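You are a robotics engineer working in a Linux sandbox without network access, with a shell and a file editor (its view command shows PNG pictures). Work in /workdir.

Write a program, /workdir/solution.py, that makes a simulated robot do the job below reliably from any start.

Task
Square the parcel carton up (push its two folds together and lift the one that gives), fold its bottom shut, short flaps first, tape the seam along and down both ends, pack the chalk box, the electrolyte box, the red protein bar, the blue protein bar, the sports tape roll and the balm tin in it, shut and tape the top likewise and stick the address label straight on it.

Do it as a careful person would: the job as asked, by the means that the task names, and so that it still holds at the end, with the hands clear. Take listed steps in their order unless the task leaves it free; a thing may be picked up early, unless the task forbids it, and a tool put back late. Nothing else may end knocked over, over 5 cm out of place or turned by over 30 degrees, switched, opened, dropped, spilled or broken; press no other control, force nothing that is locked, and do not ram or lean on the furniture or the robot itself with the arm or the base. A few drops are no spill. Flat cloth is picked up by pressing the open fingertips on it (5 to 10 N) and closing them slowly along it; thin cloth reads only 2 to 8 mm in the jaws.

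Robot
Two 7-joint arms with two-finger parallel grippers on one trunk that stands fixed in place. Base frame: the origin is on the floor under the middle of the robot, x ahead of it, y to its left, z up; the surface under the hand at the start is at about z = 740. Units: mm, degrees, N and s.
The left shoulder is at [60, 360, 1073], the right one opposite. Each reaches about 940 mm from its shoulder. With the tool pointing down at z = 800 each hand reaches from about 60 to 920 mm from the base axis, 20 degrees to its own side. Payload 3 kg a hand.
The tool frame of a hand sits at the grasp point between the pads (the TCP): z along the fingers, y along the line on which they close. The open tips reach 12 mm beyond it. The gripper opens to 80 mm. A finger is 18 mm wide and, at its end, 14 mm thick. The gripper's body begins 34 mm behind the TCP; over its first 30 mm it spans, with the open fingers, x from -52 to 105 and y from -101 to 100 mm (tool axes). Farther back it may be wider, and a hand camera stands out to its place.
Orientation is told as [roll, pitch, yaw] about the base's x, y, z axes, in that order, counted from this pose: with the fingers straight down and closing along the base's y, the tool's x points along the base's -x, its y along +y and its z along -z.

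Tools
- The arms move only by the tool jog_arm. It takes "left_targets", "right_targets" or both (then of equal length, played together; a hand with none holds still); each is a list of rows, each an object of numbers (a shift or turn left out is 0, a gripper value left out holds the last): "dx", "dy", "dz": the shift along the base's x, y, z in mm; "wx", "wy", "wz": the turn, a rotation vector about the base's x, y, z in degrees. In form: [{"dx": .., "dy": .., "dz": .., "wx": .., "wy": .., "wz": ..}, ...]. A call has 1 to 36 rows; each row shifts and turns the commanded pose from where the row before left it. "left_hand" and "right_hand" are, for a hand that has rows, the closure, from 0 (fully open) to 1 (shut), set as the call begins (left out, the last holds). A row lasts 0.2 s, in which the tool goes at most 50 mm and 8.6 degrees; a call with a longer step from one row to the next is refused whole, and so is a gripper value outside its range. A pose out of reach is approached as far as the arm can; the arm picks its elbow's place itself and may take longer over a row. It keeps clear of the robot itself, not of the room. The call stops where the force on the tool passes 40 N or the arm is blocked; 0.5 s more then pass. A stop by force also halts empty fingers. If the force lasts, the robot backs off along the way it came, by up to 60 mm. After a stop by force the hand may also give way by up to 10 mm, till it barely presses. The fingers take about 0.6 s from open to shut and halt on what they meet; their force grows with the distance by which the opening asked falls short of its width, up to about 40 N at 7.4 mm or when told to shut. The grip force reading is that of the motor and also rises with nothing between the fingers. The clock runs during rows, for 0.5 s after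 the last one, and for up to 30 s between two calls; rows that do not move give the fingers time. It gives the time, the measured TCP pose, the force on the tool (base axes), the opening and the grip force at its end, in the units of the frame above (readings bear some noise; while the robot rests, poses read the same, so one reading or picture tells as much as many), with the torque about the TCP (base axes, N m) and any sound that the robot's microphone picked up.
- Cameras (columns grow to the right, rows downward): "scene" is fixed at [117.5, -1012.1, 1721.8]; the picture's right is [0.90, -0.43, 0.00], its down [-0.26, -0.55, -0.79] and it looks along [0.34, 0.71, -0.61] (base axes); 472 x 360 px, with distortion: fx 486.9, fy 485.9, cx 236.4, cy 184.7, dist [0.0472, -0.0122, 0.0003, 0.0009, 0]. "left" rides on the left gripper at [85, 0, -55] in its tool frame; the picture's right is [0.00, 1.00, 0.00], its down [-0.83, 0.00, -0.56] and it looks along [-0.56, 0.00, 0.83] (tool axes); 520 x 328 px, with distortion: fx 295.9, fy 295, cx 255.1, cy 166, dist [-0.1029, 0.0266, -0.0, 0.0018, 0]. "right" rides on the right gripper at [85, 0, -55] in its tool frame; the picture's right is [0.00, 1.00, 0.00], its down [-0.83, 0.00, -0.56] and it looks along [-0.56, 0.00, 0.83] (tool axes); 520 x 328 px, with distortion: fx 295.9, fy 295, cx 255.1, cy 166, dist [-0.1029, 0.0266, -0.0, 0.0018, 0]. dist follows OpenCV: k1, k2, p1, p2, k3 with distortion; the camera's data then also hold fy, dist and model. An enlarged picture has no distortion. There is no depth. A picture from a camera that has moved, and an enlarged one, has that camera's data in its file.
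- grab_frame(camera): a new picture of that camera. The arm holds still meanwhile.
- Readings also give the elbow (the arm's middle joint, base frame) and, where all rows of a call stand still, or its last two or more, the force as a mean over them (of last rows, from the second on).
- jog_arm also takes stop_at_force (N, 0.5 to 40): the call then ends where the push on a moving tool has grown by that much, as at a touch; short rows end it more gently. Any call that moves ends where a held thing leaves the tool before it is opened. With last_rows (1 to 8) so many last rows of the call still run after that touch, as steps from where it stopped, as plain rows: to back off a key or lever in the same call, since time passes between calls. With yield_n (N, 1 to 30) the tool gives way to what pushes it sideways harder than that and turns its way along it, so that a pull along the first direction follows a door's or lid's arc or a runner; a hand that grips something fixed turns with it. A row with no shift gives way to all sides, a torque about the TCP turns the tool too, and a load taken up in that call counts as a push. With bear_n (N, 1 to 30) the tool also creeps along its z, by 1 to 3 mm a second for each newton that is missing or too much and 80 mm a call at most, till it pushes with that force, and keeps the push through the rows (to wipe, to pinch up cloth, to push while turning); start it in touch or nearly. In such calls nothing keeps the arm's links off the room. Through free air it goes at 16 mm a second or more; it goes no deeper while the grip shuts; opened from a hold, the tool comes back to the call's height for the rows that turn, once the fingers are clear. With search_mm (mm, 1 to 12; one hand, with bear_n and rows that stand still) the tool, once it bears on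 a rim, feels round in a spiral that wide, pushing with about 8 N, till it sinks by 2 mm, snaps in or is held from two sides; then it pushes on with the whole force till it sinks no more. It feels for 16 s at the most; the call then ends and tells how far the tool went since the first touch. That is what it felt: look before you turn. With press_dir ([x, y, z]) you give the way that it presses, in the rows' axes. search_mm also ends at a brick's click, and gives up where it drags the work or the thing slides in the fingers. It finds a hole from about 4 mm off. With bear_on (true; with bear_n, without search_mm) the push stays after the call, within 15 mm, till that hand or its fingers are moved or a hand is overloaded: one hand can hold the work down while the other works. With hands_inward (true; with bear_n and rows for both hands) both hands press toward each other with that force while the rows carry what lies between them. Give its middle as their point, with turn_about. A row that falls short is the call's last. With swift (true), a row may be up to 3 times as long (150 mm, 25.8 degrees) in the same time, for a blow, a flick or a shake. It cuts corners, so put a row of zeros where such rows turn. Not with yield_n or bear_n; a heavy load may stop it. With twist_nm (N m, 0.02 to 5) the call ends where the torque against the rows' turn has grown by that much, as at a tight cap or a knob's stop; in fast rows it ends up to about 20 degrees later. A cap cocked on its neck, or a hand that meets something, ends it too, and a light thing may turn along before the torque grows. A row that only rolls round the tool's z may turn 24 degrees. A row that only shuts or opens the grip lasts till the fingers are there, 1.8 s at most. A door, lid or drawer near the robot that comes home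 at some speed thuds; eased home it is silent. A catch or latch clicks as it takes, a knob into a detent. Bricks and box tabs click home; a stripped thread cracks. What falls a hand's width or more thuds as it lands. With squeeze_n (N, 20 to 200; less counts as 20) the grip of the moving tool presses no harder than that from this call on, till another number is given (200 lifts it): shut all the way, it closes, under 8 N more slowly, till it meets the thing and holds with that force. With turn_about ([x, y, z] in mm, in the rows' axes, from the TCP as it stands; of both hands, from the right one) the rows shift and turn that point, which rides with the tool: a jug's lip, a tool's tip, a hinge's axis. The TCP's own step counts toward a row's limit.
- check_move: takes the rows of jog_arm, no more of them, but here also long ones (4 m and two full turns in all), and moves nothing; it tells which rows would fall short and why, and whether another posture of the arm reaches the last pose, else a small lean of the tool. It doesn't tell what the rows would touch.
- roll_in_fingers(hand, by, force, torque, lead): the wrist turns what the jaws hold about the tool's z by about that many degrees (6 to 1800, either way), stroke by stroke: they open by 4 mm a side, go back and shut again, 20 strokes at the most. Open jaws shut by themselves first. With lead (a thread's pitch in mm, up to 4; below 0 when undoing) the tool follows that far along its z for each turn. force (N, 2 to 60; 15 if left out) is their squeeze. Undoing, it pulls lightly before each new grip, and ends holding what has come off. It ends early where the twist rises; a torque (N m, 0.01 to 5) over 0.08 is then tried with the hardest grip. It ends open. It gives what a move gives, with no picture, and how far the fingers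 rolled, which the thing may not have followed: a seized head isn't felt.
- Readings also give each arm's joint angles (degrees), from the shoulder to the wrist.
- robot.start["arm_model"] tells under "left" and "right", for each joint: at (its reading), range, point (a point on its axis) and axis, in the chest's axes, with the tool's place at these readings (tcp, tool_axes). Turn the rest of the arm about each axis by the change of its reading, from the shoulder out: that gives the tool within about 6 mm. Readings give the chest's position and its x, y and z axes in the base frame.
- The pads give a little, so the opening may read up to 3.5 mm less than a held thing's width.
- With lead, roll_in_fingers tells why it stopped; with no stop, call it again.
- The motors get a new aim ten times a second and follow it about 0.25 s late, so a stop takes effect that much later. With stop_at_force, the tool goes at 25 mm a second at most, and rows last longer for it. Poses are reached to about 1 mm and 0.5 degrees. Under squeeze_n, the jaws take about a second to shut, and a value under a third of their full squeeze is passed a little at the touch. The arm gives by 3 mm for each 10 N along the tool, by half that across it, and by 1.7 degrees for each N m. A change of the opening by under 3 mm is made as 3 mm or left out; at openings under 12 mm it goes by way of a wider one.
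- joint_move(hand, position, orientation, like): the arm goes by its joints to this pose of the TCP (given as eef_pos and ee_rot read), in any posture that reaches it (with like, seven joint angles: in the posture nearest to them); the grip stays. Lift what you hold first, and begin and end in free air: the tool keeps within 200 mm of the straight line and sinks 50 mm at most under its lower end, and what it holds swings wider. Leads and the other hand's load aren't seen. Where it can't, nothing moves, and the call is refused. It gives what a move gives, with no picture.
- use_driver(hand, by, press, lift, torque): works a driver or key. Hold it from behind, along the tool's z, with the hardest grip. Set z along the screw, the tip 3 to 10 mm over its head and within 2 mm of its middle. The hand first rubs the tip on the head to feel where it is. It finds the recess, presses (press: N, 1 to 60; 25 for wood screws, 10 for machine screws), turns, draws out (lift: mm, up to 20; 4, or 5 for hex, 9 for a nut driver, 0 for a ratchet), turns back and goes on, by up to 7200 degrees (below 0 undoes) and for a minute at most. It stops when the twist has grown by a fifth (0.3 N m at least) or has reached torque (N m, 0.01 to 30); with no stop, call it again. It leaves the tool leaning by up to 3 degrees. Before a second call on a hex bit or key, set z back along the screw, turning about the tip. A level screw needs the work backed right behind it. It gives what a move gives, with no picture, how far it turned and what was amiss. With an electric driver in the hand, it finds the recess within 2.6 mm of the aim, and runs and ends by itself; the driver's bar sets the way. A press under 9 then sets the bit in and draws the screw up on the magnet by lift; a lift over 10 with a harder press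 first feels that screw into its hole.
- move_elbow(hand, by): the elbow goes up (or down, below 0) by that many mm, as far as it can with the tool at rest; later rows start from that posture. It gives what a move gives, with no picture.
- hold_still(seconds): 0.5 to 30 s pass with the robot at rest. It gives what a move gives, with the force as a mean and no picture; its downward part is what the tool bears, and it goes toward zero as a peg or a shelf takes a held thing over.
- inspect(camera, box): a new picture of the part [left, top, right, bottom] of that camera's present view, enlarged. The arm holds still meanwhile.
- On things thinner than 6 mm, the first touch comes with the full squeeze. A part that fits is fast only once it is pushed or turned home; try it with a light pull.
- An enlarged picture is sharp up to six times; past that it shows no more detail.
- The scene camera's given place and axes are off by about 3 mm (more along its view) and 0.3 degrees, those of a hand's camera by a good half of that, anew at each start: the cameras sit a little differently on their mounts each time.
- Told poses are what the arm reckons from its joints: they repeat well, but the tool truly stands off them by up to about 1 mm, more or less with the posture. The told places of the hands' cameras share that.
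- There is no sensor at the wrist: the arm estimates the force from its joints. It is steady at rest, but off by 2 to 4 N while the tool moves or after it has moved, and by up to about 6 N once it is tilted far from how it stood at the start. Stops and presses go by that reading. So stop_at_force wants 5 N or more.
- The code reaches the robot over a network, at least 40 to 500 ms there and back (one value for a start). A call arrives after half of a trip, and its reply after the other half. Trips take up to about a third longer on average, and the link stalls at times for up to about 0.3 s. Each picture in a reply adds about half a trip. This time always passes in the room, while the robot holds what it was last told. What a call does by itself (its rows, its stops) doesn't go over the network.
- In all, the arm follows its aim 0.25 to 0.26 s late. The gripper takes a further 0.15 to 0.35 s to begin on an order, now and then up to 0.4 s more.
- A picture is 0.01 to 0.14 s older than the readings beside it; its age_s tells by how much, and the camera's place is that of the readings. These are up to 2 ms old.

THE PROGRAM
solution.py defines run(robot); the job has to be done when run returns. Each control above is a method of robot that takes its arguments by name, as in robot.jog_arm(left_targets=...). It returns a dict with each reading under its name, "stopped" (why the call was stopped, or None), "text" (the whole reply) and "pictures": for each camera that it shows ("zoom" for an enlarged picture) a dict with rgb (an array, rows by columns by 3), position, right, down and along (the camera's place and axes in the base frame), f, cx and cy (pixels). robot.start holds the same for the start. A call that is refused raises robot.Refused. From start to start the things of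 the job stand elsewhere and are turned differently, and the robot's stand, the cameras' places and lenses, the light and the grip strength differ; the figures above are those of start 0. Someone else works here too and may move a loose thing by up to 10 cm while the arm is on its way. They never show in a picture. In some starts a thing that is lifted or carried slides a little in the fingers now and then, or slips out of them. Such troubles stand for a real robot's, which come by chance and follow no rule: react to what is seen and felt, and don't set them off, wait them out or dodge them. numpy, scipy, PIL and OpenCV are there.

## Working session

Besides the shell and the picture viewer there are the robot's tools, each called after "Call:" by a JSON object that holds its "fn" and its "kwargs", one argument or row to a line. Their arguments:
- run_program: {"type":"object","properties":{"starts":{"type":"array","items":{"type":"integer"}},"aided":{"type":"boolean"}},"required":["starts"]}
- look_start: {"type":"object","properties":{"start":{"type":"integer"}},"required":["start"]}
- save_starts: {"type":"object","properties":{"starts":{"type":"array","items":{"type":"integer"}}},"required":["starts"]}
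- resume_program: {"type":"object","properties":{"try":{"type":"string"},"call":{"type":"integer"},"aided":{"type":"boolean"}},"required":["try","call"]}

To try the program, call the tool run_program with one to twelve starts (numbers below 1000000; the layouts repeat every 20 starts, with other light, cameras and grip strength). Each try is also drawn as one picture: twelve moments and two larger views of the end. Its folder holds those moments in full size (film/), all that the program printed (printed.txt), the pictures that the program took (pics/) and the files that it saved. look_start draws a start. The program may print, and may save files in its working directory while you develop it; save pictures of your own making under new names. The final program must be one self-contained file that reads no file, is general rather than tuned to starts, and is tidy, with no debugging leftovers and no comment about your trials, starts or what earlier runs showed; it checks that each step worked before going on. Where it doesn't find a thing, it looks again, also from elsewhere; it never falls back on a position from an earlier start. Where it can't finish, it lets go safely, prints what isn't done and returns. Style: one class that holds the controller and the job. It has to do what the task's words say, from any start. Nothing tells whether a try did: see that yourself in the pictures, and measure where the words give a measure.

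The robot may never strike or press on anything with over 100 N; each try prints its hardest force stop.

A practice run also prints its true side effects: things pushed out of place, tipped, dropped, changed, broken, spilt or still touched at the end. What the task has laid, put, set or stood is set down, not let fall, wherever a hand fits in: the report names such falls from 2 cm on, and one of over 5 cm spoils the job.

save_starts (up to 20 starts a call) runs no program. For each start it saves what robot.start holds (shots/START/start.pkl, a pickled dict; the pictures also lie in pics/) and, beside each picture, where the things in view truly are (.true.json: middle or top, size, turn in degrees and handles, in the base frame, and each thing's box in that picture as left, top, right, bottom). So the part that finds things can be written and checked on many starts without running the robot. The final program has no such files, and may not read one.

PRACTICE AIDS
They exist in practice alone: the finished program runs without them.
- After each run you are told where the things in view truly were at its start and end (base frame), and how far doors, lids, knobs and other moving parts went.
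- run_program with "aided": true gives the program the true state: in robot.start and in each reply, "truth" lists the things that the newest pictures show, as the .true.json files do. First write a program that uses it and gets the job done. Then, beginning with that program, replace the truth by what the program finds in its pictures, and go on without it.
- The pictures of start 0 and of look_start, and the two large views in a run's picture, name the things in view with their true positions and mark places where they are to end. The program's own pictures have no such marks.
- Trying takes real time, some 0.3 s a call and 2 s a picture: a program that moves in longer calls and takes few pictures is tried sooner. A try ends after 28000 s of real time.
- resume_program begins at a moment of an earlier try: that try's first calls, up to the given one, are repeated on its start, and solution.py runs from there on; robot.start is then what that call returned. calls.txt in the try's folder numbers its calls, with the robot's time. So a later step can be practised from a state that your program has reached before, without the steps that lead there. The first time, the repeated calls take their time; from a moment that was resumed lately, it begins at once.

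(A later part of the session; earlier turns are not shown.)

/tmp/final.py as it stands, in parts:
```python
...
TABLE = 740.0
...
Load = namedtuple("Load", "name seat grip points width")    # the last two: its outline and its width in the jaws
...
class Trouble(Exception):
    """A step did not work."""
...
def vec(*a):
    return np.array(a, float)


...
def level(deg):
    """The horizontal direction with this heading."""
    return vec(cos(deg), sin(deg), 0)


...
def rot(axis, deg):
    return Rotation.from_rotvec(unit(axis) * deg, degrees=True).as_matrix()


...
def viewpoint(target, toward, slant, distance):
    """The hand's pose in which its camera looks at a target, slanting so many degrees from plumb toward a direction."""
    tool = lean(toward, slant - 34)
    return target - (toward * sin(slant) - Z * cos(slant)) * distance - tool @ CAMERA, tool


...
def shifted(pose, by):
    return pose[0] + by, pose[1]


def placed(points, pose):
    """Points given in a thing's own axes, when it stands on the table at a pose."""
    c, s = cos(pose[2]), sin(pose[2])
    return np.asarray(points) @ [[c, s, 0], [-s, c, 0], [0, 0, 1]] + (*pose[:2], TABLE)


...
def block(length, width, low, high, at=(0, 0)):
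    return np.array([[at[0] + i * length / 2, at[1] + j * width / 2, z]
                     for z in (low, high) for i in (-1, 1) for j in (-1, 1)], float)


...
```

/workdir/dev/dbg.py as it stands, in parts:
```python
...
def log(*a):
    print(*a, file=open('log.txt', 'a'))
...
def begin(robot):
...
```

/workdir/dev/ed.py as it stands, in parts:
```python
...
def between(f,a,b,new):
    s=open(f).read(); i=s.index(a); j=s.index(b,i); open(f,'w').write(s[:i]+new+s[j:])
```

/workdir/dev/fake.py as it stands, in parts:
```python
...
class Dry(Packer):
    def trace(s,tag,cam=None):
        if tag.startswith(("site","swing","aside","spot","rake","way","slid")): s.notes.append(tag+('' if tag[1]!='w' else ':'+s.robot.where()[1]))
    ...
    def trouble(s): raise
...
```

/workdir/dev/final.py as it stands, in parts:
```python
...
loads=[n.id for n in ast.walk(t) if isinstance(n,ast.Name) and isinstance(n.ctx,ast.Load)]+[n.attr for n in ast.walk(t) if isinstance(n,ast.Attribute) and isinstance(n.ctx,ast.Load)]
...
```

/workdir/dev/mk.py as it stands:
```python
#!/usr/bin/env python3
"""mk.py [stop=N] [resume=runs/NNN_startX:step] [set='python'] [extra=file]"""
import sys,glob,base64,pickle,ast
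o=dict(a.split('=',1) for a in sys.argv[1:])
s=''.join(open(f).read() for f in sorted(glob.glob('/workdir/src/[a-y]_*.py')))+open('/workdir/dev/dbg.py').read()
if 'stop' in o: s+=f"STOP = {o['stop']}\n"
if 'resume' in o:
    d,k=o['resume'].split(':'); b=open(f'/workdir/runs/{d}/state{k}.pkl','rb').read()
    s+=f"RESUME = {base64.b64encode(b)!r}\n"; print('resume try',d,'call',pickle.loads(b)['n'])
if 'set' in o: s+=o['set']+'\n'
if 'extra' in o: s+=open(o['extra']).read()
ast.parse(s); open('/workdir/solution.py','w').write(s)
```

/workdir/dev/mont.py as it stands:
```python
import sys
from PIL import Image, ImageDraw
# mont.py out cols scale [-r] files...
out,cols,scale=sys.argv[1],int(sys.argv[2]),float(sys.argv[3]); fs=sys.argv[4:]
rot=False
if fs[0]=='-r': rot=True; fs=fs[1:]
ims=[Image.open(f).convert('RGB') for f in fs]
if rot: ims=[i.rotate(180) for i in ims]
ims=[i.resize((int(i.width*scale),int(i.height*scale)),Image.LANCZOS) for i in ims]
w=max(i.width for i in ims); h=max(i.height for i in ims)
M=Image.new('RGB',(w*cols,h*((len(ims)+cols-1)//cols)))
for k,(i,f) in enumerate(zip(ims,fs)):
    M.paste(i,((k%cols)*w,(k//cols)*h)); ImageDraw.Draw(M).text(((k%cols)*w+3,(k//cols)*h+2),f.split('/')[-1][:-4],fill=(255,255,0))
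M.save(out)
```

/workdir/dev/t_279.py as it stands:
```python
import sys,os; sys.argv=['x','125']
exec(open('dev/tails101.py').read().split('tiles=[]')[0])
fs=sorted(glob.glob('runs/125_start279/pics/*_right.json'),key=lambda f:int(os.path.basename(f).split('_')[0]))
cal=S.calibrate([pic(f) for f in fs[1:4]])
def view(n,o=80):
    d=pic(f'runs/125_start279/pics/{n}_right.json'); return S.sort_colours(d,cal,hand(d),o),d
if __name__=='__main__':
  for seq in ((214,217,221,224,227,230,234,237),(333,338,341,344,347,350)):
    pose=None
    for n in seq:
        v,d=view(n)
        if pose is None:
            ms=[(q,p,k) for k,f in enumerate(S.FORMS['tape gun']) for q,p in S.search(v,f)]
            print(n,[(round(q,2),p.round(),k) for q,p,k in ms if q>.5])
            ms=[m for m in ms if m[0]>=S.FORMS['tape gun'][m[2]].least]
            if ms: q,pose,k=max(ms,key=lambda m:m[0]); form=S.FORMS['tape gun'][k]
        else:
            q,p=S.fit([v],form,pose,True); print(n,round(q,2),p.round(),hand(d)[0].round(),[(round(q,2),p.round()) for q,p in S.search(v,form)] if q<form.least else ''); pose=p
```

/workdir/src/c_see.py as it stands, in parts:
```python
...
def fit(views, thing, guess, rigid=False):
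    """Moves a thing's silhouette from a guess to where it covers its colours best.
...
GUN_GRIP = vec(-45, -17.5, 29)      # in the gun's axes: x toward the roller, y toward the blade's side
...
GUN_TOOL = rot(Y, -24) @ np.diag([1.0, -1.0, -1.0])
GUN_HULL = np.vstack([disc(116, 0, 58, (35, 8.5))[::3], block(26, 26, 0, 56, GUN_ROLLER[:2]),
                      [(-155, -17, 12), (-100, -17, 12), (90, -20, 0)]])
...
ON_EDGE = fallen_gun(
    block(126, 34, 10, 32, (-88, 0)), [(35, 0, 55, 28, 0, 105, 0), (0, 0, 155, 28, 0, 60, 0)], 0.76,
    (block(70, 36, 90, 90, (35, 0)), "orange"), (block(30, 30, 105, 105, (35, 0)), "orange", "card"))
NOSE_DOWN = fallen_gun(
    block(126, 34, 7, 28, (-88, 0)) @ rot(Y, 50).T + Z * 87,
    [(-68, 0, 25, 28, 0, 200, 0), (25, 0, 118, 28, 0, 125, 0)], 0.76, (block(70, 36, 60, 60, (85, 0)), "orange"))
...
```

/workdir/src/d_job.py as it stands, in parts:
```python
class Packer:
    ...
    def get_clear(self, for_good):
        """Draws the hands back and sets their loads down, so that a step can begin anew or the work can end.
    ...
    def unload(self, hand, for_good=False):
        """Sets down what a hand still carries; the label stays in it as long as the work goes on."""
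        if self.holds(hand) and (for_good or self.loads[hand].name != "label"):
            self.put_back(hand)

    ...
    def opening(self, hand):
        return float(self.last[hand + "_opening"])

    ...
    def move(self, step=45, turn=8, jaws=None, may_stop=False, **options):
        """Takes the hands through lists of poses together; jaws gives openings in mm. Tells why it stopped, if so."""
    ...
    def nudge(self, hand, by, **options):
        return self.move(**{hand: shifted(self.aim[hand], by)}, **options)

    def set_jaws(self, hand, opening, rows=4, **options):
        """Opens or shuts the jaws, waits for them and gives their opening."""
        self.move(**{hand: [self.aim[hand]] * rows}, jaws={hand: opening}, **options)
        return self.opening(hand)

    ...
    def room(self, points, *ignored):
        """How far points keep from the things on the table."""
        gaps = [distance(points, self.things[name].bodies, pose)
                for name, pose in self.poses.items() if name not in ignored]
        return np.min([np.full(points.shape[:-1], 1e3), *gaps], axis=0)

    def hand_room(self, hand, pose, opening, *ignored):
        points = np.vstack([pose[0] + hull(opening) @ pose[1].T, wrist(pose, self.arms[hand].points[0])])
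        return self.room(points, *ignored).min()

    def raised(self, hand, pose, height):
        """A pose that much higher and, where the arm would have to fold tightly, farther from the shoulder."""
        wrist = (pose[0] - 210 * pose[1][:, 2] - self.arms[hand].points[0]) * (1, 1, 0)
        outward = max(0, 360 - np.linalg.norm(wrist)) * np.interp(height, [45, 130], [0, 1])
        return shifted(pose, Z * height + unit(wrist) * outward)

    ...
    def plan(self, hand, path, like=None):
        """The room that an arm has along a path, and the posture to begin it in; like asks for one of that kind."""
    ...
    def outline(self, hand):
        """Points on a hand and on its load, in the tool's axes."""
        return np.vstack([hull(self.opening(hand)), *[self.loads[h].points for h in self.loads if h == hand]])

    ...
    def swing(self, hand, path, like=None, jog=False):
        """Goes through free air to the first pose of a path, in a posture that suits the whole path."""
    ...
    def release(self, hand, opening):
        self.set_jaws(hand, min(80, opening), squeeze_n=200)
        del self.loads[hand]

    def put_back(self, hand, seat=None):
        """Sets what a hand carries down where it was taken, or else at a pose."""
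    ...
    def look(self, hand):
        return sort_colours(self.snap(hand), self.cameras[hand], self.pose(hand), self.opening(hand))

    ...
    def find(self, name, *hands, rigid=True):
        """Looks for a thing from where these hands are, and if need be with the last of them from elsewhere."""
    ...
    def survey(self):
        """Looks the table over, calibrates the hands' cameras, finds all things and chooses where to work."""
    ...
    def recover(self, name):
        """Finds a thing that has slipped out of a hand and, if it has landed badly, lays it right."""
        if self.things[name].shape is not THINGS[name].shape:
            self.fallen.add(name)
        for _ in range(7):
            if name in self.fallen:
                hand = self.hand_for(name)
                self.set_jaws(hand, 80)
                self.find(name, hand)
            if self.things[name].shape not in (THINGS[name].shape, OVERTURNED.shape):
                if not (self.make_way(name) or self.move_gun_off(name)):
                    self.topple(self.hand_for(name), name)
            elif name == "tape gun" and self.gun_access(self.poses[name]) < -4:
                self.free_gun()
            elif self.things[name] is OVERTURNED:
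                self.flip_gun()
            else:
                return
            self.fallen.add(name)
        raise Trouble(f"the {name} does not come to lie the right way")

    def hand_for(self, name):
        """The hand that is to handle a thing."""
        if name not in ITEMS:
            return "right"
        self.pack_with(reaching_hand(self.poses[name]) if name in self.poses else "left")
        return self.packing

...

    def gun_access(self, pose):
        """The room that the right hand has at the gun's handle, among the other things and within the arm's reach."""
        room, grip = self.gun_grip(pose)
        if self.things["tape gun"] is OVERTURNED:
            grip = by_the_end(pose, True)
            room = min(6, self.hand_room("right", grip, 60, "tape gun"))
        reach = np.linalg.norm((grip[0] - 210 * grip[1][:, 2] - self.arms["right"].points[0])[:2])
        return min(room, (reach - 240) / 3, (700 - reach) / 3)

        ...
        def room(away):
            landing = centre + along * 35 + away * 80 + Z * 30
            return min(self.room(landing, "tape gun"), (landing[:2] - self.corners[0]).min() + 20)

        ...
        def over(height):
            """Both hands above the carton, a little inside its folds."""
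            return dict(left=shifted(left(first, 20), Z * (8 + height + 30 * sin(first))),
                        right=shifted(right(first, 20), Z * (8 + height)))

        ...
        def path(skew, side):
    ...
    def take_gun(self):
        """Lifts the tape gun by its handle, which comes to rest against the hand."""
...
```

```bash
cd /workdir && sed -n 288,336p src/c_see.py; F="runs/125_start279/pics/214_right.png runs/125_start279/pics/217_right.png runs/125_start279/pics/227_right.png $(ls runs/125_start279/film/*.png | tail -1)"; python3 dev/mont.py chk/m.png 2 1 $F
```

```text
                 marks)


FLAT = carton(lambda: [block(410, 101, 0, 9), block(404, 271, 0, 9)], [(0, 0, -90)], 410, 271, 12)
LYING_TUBE = carton(lying_tube, [(0, 0, -90, 45)], 370, 271, 150)
STANDING_TUBE = carton(partial(tube, height=271), [(0, 0, 115, 50), (0, 0, 115, 90)], 330, 180, 271)
ON_ITS_SIDE = carton(lambda: [block(246, 189, 0, 177)], [(0, 0, -70)], 246, 189, 177)
OPEN = {top: carton(partial(open_carton, top), [(0, 0, 115, 0, 0, 0, 0)], 246, 177, top + 84)
        for top in (ON_LEGS, UPRIGHT)}
HALF_OPEN = {top: thing._replace(starts=[(0, 0, 115, 0, 0)]) for top, thing in OPEN.items()}
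SHUT = {top: carton(lambda top=top: [block(246, 177, 0, top)], [(0, 0, 115)], 246, 177, top) for top in OPEN}
THINGS = {
    "carton": FLAT,
    "tape gun": Thing(lambda: [disc(75, 53, 54, (35, 8.5)), block(130, 21, 12, 46, (-87, -17.5))],
                      weights(-0.5, red=1), (["red"], 53, 3000, 9000), [(-35, -8, 0)],
                      [(-88, -17.5, 65, 11, 0, 46, 0), (35, 8.5, 0, 0, 55, 56, 0), (135, -42, 8, 8, 12, 55, 0)],
                      0.2, 0.85),
    "label": Thing(lambda: [block(114, 76, 75, 75)], weights(-1, white=1, grey=-0.1), (["white"], 75, 3000, 12000),
                   [(0, 0, 0)], [(26, 0, 59, 60, 0, 75, 0), (0, 0, 57, 38, 0, 75, 0)], 0.05, 0.9),
    "leaflet": Thing(lambda: [np.vstack([block(0, 420, 0, 0, (-96, 0)), block(0, 420, 265, 265)])],
                     weights(0, white=1, card=0.5, orange=0.5), (["white"], 0, 15000, 1e6), [(0, 0, 0)],
                     [(0, 0, 96, 215, 0, 265, 0.36)], 0, 0.92),
    **{name: item(it) for name, it in ITEMS.items()},
    "left bench": barrier(170), "right bench": barrier(170), "wall": barrier(2000)}

OVERTURNED = fallen_gun(
    block(110, 21, 12, 46, (-98, 17.5)), [(x, -y, *size) for x, y, *size in THINGS["tape gun"].bodies], 0.58,
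    (block(110, 36, 57, 57, (30, 2)), "grey", "white"), (block(44, 14, 50, 50, (35, -48)), "orange", "red", "card"))
ON_EDGE = fallen_gun(
    block(126, 34, 10, 32, (-88, 0)), [(35, 0, 55, 28, 0, 105, 0), (0, 0, 155, 28, 0, 60, 0)], 0.76,
    (block(70, 36, 90, 90, (35, 0)), "orange"), (block(30, 30, 105, 105, (35, 0)), "orange", "card"))
NOSE_DOWN = fallen_gun(
    block(126, 34, 7, 28, (-88, 0)) @ rot(Y, 50).T + Z * 87,
    [(-68, 0, 25, 28, 0, 200, 0), (25, 0, 118, 28, 0, 125, 0)], 0.76, (block(70, 36, 60, 60, (85, 0)), "orange"))
UPTURNED_TIN = THINGS["balm tin"]._replace(weights=weights(-1, white=1, grey=1, yellow=1, black=0), least=0.8,
                                           patch=(["white", "grey"], 22, 1000, 4000))
TIN_ON_RIM = item(ITEMS["balm tin"], True)._replace(
    weights=weights(-1, yellow=1, white=1, grey=1, card=0, black=0), patch=(["yellow"], 26, 120, 6000),
    starts=around(0, -5), least=0.55, marks=[(block(30, 8, 48, 48, (0, 6)), "white", "grey")])
FORMS = {   # how a thing may lie after a fall; the first is the right way
    "tape gun": [THINGS["tape gun"]._replace(starts=around(35, 8.5) + around(-10, 0), least=0.75),
                 OVERTURNED, ON_EDGE, NOSE_DOWN],
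    **{name: [THINGS[name], item(it, True)] for name, it in ITEMS.items()}}
FORMS["balm tin"] += [TIN_ON_RIM, UPTURNED_TIN]
HELD_GUN = THINGS["tape gun"]._replace(shape=lambda sag: [part - Z * sag for part in THINGS["tape gun"].shape()])
STUCK_LABEL = THINGS["label"]._replace(shape=lambda: [block(114, 76, UPRIGHT, UPRIGHT)])

SURVEY = [((480, 400), (480, -400)), ((760, 380), (740, -80)), ((700, 60), (700, -460))]   # for each hand to look at
SHOULDERS = dict(left=vec(60, 360, 1073), right=vec(60, -360, 1073))
```

View /workdir/chk/m.png

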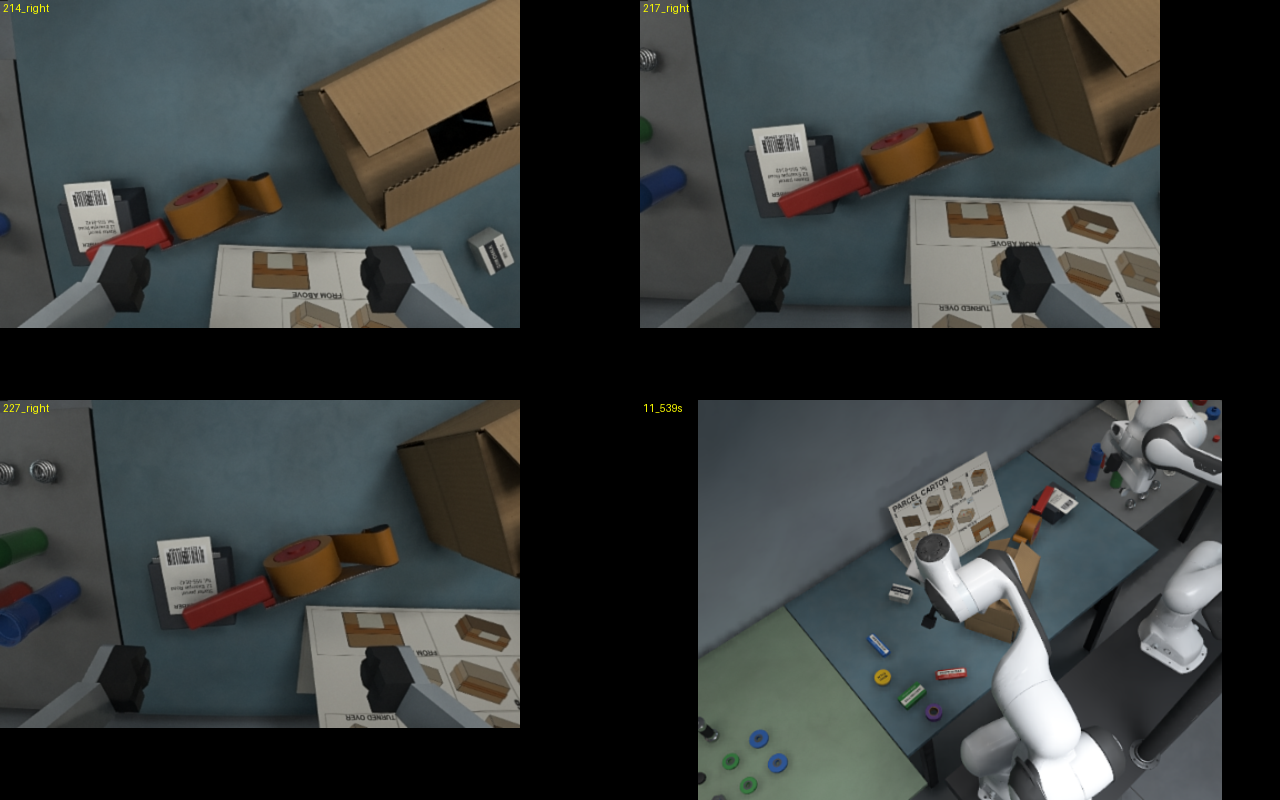

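```bash
cd /workdir
cp -r src keep/src_22a; sed -n "$(grep -n '^def fallen_gun' src/c_see.py | cut -d: -f1),+5p" src/c_see.py; sed -n "$(grep -n '^def search' src/c_see.py | cut -d: -f1),+22p" src/c_see.py | tail -11; sed -n "$(grep -n '^def patches' src/c_see.py | cut -d: -f1),+14p" src/c_see.py; grep -n "^def around" -A4 src/c_see.py; grep -n "^def placed\|^def moved\|^def block\|^def disc" -A5 src/a_head.py; sed -n "$(grep -n '    def gun_grip' src/d_job.py | cut -d: -f1),+42p" src/d_job.py
```

```text
def fallen_gun(handle, bodies, least, *marks):
    x, y, height = handle.mean(0)
    return Thing(lambda: [handle], weights(-1, red=1), (["red"], height, 1000, 9000), around(x, y), bodies, 0.01, least,
                 marks)


                quality *= whole * (hidden[cover > 127].sum() < 0.2 * (cover > 127).sum())
                quality *= min(1, floor[beside].sum() / (beside.sum() + 1) / thing.ground)
            else:
                quality *= abs(pose[2] - start[2]) < 60
            for part, *colours in thing.marks:
                quality *= min(1, 2 * share(view, [part], pose, *colours))
            matches.append((quality, pose))
    return matches


def table_corners(views):
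def patches(view, colours, height, least, most):
    """The places, at a height, of the largest patches in these colours whose area in square mm lies in a range."""
    mask = cv2.morphologyEx(shows(view, *colours).astype(np.uint8), cv2.MORPH_OPEN, np.ones((3, 3)))
    stats, middles = cv2.connectedComponentsWithStats(mask)[2:]
    places = ground(view, middles[1:], height)
    areas = stats[1:, 4] * abs(np.cross(*[ground(view, middles[1:] + d, height) - places for d in np.eye(2)])[:, 2])
    return [places[k] for k in np.argsort(-areas) if least < areas[k] < most][:8]


def silhouette(view, parts, pose):
    """A window of a view around convex parts at a pose, and how far they cover each pixel in it, up to 255."""
    outlines = [project(view, placed(part, pose)) for part in parts]
    points, size = np.vstack(outlines), view.colour.shape[::-1]
    low = np.clip(points.min(0) - 8, 0, np.subtract(size, 1)).astype(int)
    high = np.clip(points.max(0) + 9, low + 1, size).astype(int)
280:def around(x, y):
281-    """Guesses for a thing's pose at any yaw, from a patch that lies at this place on it."""
282-    return [(*-placed((x, y, 0), (0, 0, yaw))[:2], yaw) for yaw in range(0, 360, 45)]
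283-
284-
115:def placed(points, pose):
116-    """Points given in a thing's own axes, when it stands on the table at a pose."""
117-    c, s = cos(pose[2]), sin(pose[2])
118-    return np.asarray(points) @ [[c, s, 0], [-s, c, 0], [0, 0, 1]] + (*pose[:2], TABLE)
119-
120-
121:def moved(grip, seat, goal):
122-    """Where a hand's grip on a thing comes to be, when that goes from one pose to another."""
123-    turn = rot(Z, goal[2] - seat[2])
124-    return vec(*goal[:2], 0) + turn @ (grip[0] - (*seat[:2], 0)), turn @ grip[1]
125-
126-
127:def block(length, width, low, high, at=(0, 0)):
128-    return np.array([[at[0] + i * length / 2, at[1] + j * width / 2, z]
129-                     for z in (low, high) for i in (-1, 1) for j in (-1, 1)], float)
130-
131-
132:def disc(diameter, low, high, at=(0, 0)):
133-    return np.array([level(a) * diameter / 2 + (*at, z) for z in (low, high) for a in range(0, 360, 20)])
134-
135-
136-def distance(points, bodies, pose):
137-    """How far points keep from a thing, whose bodies are (x, y, half length, half width, rounding, height, taper)."""
    def gun_grip(self, pose):
        """The room that the hand has at the gun in a pose, and its grip, which may be off the handle's middle."""
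        grips = [(placed(GUN_GRIP + Y * off, pose), rot(Z, pose[2]) @ GUN_TOOL) for off in (0, 8, -8, 16, -16, 23, -23)]
        rooms = [min(6, self.hand_room("right", grip, 80, "tape gun")) for grip in grips]
        return max(rooms), grips[np.argmax(rooms)]

    def take_gun(self):
        """Lifts the tape gun by its handle, which comes to rest against the hand."""
        def off_middle(grip):
            return (grip[0] - placed(GUN_GRIP, self.poses["tape gun"])) * (1, 1, 0)

        def grasp():
            grip = self.gun_grip(self.poses["tape gun"])[1]
            self.set_jaws("right", min(80, 50 + 2 * np.linalg.norm(off_middle(grip))), 2)
            return [grip]

        self.recover("tape gun")
        grip = self.approach("right", "tape gun", grasp)
        self.move(right=grip, step=10, stop_at_force=14)
        self.set_jaws("right", 0, 6, squeeze_n=200)
        self.gun_seat = self.poses["tape gun"] = self.poses["tape gun"] + off_middle(grip)
        if self.gun_home is None:
            self.gun_home = self.gun_seat
        self.lift("right", "tape gun", grip, GUN_HULL, 22)
        self.trace("lifted", None)

    def roller_in_hand(self):
        """Where the gun's roller is, in the tool's axes; a look at the gun tells if it has slid in the fingers."""
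        if not self.holds("right"):
            raise Trouble("the tape gun is not in the fingers")
        load = self.loads["right"]
        quality, seat = fit([carried(self.look("right"), self.pose("right"), load.grip)], HELD_GUN, vec(*load.seat, 0))
        slid = vec((seat[:3] - load.seat) @ level(load.seat[2]), 0, -seat[3])
        self.trace("inhand %.2f %s" % (quality, slid.round(1)), "right")
        if quality > 0.85 and abs(seat[3]) > 8:
            raise Trouble("the tape gun has turned in the fingers")
        return (GUN_ROLLER - GUN_GRIP + slid * (quality > 0.85)) @ GUN_TOOL

    def draw_gun(self, stroke):
        """Takes the gun through poses; after a jolt, the left hand bears on anew and the stroke goes on."""
        why = self.move(right=stroke, may_stop=True)
        if not why:
            return
```

```bash
cd /workdir && cat dev/ed.py | head -20 && python3 - <<'EOF'
import sys; sys.path.insert(0,'dev')
def sub(p,a,b):
    s=open(p).read(); assert s.count(a)==1,(a,s.count(a)); open(p,'w').write(s.replace(a,b))
C,D='src/c_see.py','src/d_job.py'
sub(C,'''HELD_GUN = ''','''HANDLE = ON_EDGE._replace(shape=lambda height, pitch: [block(126, 28, -14, 14) @ rot(Y, pitch).T + Z * height])
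HELD_GUN = ''')
sub(D,'''        for _ in range(7):
            if name in self.fallen:
                hand = self.hand_for(name)
                self.set_jaws(hand, 80)
                self.find(name, hand)
            if self.things[name].shape not in''','''        for _ in range(7):
            unseen = name in self.fallen
            if unseen:
                hand = self.hand_for(name)
                self.set_jaws(hand, 80)
                self.find(name, hand)
            grip = self.propped_grip() if unseen and name == "tape gun" else None
            if grip:
                self.lift_gun_off(grip)
            elif self.things[name].shape not in''')
sub(D,'''    def gun_access(self, pose):''','''    def propped_grip(self):
        """Looks at the fallen gun from several sides; if it is propped up, gives a grip on its handle that has room."""
        seen = placed(self.things["tape gun"].shape()[-1], self.poses["tape gun"])
        views = [self.look("right")]
        for side in (60, -60):
            stand = viewpoint(seen.mean(0), level(side), 25, 450)
            if self.plan("right", [stand])[0] > 8:
                self.swing("right", [stand])
                views.append(self.look("right"))
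        guesses = [vec(*seen.mean(0)[:2], self.poses["tape gun"][2], height, pitch)
                   for height, pitch in ((30, 0), (40, -20), (60, 10), (90, 10), (125, 25), (165, 50))]
        quality, (x, y, yaw, height, pitch) = max((fit(views, HANDLE, guess) for guess in guesses), key=lambda m: m[0])
        axes = rot(Z, yaw) @ rot(Y, pitch)
        grip = vec(x, y, TABLE + height) + axes @ (38, 0, 3), axes @ GUN_TOOL
        propped = TABLE + height - seen[:, 2].mean() > 22 or abs(pitch - 50 * (self.things["tape gun"] is NOSE_DOWN)) > 10
        self.trace("handle q%.2f %s views %d propped %d room %d plan %d" % (quality, np.round([x, y, yaw, height, pitch]), len(views), propped, self.hand_room("right", grip, 70, "tape gun"), self.plan("right", [grip])[0]), None)
        if propped and quality > 0.6 and len(views) > 1 and self.hand_room("right", grip, 70, "tape gun") > -8:
            return grip
        return None

    def lift_gun_off(self, grip):
        """Lifts the gun off what props it up and sets it down where it was; if on edge, then so that it tips over."""
        above = [self.raised("right", grip, height) for height in (130, 45)]
        self.set_jaws("right", 70)
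        self.swing("right", [*above, grip])
        self.move(right=[above[1], grip], step=10, stop_at_force=14)
        width = self.set_jaws("right", 0, 7, squeeze_n=200)
        self.fallen.add("tape gun")
        self.trace("gripped")
        if not 15 < width < 45:
            raise Trouble("the tape gun is not in the fingers")
        self.move(right=above[1], step=6)
        width, seat = self.opening("right"), self.gun_seat
        lower, roll = (Z * 19, 35) if width > 28 else (-Z * 3, 0)
        self.trace("off")
        self.loads["right"] = Load(
            "tape gun", seat, (placed(GUN_GRIP + lower, seat), rot(Z, seat[2]) @ rot(X, roll) @ GUN_TOOL),
            np.vstack([(GUN_HULL - GUN_GRIP) @ rot(X, turn) for turn in range(0, 360, 90)]) @ GUN_TOOL, width)
        del self.poses["tape gun"]
        self.move(right=above[0], step=20)
        self.put_back("right")
        self.trace("set down")

    def gun_access(self, pose):''')
EOF
cat > dev/e_prop.py <<'EOF'
def run(robot):
    """drops the gun on or near the label feeder, again and again, and recovers it"""
    b = begin(robot); b.survey()
    rng = np.random.default_rng(int(abs(b.poses['tape gun'][0] * 1000)) % 100000)
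    def drop():
        b.take_gun(); top = placed((26, 0, 75), b.poses['label'])
        for _ in range(200):
            G = rot(Z, rng.uniform(-110, 150)) @ rot(X, rng.choice([0, 0, 40, -40, 80, -80]))
            at = top + Z * rng.uniform(*HIGH) + G[:, 0] * rng.choice([1, 1, -1]) * rng.uniform(70, 130) + vec(*rng.normal(0, 20, 2), 0)
            pose = at + G @ (GUN_GRIP - (35, 0, 29)), G @ GUN_TOOL
            if at[1] < top[1] + 30 or at[0] < b.corners[0, 0] + 150: continue
            if b.room(pose[0] + b.outline('right') @ pose[1].T).min() > 8 and b.plan('right', [shifted(pose, Z * 100), pose])[0] > 10: break
        else: raise Trouble('no drop pose')
        b.swing('right', [shifted(pose, Z * 100), pose]); b.move(right=pose, step=20)
        b.release('right', 80); b.poses['tape gun'] = vec(*at[:2], 0); b.fallen.add('tape gun')
        b.nudge('right', -pose[1][:, 2] * 50 + Z * 20, step=10, may_stop=True); b.nudge('right', Z * 150, may_stop=True); b.trace('DROPPED')
    for k in range(DROPS):
        for step in (drop, lambda: (b.take_gun(), b.put_back('right'), b.trace('RECOVERED', None))):
            for t in range(4):
                try: b.unload('right'); step(); break
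                except Exception: b.trouble(); b.get_clear(False)
            else: return log('GAVE UP')
EOF
cat > /tmp/h.py <<'EOF'
exec(open('/workdir/dev/t_279.py').read().split("if __name__")[0])
V=[view(n)[0] for n in (214,217,227)]
for h,p in ((30,0),(40,-20),(60,10),(90,10),(125,25),(165,50)):
    q,pose=S.fit(V,S.HANDLE,S.vec(716,-443,113,h,p)); print(round(q,2),pose.round())
EOF
python3 dev/final.py && python3 /tmp/h.py; python3 dev/mk.py set='DROPS=6;HIGH=(50,90)' extra=dev/e_prop.py
```

```text
A,B,C,D=['/workdir/src/'+n for n in('a_head.py','b_arm.py','c_see.py','d_job.py')]
def sub(f,a,b,n=1):
    s=open(f).read(); assert s.count(a)>=1,(f,a[:60]); assert n!=1 or s.count(a)==1,('many',a[:60]); open(f,'w').write(s.replace(a,b))
def between(f,a,b,new):
    s=open(f).read(); i=s.index(a); j=s.index(b,i); open(f,'w').write(s[:i]+new+s[j:])
long 1117 122 propped = TABLE + height - seen[:, 2].mean() > 22 or abs(pitch - 50 * 
2017 lines
0.95 [ 687. -431.  112.   99.    1.]
0.95 [ 686. -431.  112.  100.    1.]
0.95 [ 687. -431.  112.   99.    2.]
0.94 [ 688. -431.  111.   97.    7.]
0.95 [ 686. -431.  112.  100.    2.]
0.95 [ 685. -430.  113.  103.  180.]
```

```bash
cd /workdir && python3 - <<'EOF'
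import sys; sys.path.insert(0,'dev')
from ed import *
between(D,'''        quality, (x, y, yaw, height, pitch) = max(''','''        self.trace("handle q''','''        fits = [fit(views, HANDLE, guess) for guess in guesses]
        quality, (x, y, yaw, height, pitch) = max(fits, key=lambda m: m[0] * (abs(m[1] - guesses[0])[2::2].max() < 80))
        axes = rot(Z, yaw) @ rot(Y, pitch)
        grip = vec(x, y, TABLE + height) + axes @ (38, 0, 3), axes @ GUN_TOOL
        slope = 50 if self.things["tape gun"] is NOSE_DOWN else 0
        propped = abs(TABLE + height - seen[:, 2].mean()) > 22 or abs(pitch - slope) > 10
''')
EOF
python3 dev/mk.py set='DROPS=6;HIGH=(50,90)' extra=dev/e_prop.py; grep -n "def _trouble\|def trouble\|Packer.trouble" -A4 solution.py | head -12; grep -n "^MAXT" solution.py
```

```text
2191:def _trouble(self):
2192-    log('TROUBLE', *[f'{f.name}:{f.lineno}' for f in traceback.extract_tb(__import__('sys').exc_info()[2])][1:-1], repr(__import__('sys').exc_info()[1])[:200]); self.trace('trouble')
2193-    for h in HANDS: log('    ', h, self.pose(h)[0].round().astype(int).tolist(), np.degrees(self.joints(h)).round().astype(int).tolist())
2194-    self.troubles = getattr(self, 'troubles', 0) + 1
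2195-    if self.troubles > MAXT: raise Stop
--
2200:Packer.trace = _trace; Packer.seen = _seen; Packer.planned = _planned; Packer.snap = _snap2; Packer.look = _look2; Packer.move = _move2; Packer.turn_joints = _tj2; Packer.trouble = _trouble; Packer.inside = _inside
2201-def begin(robot):
2202-    S = pickle.loads(base64.b64decode(RESUME)) if RESUME else None
2203-    if 'arm_model' not in robot.start: robot.start['arm_model'] = S['model'] if S else ARM_MODEL
2204-    b = Packer(Proxy(robot)); b.raw = {}; b.truths = {}
2097:MAXT = 4; PICS = True; JOINTS = (); STOP = None; RESUME = None; TORQUE = ()
```

```bash
cd /workdir && python3 dev/mk.py set='DROPS=6;HIGH=(50,90);MAXT=99' extra=dev/e_prop.py
```

```text
(no output)
```

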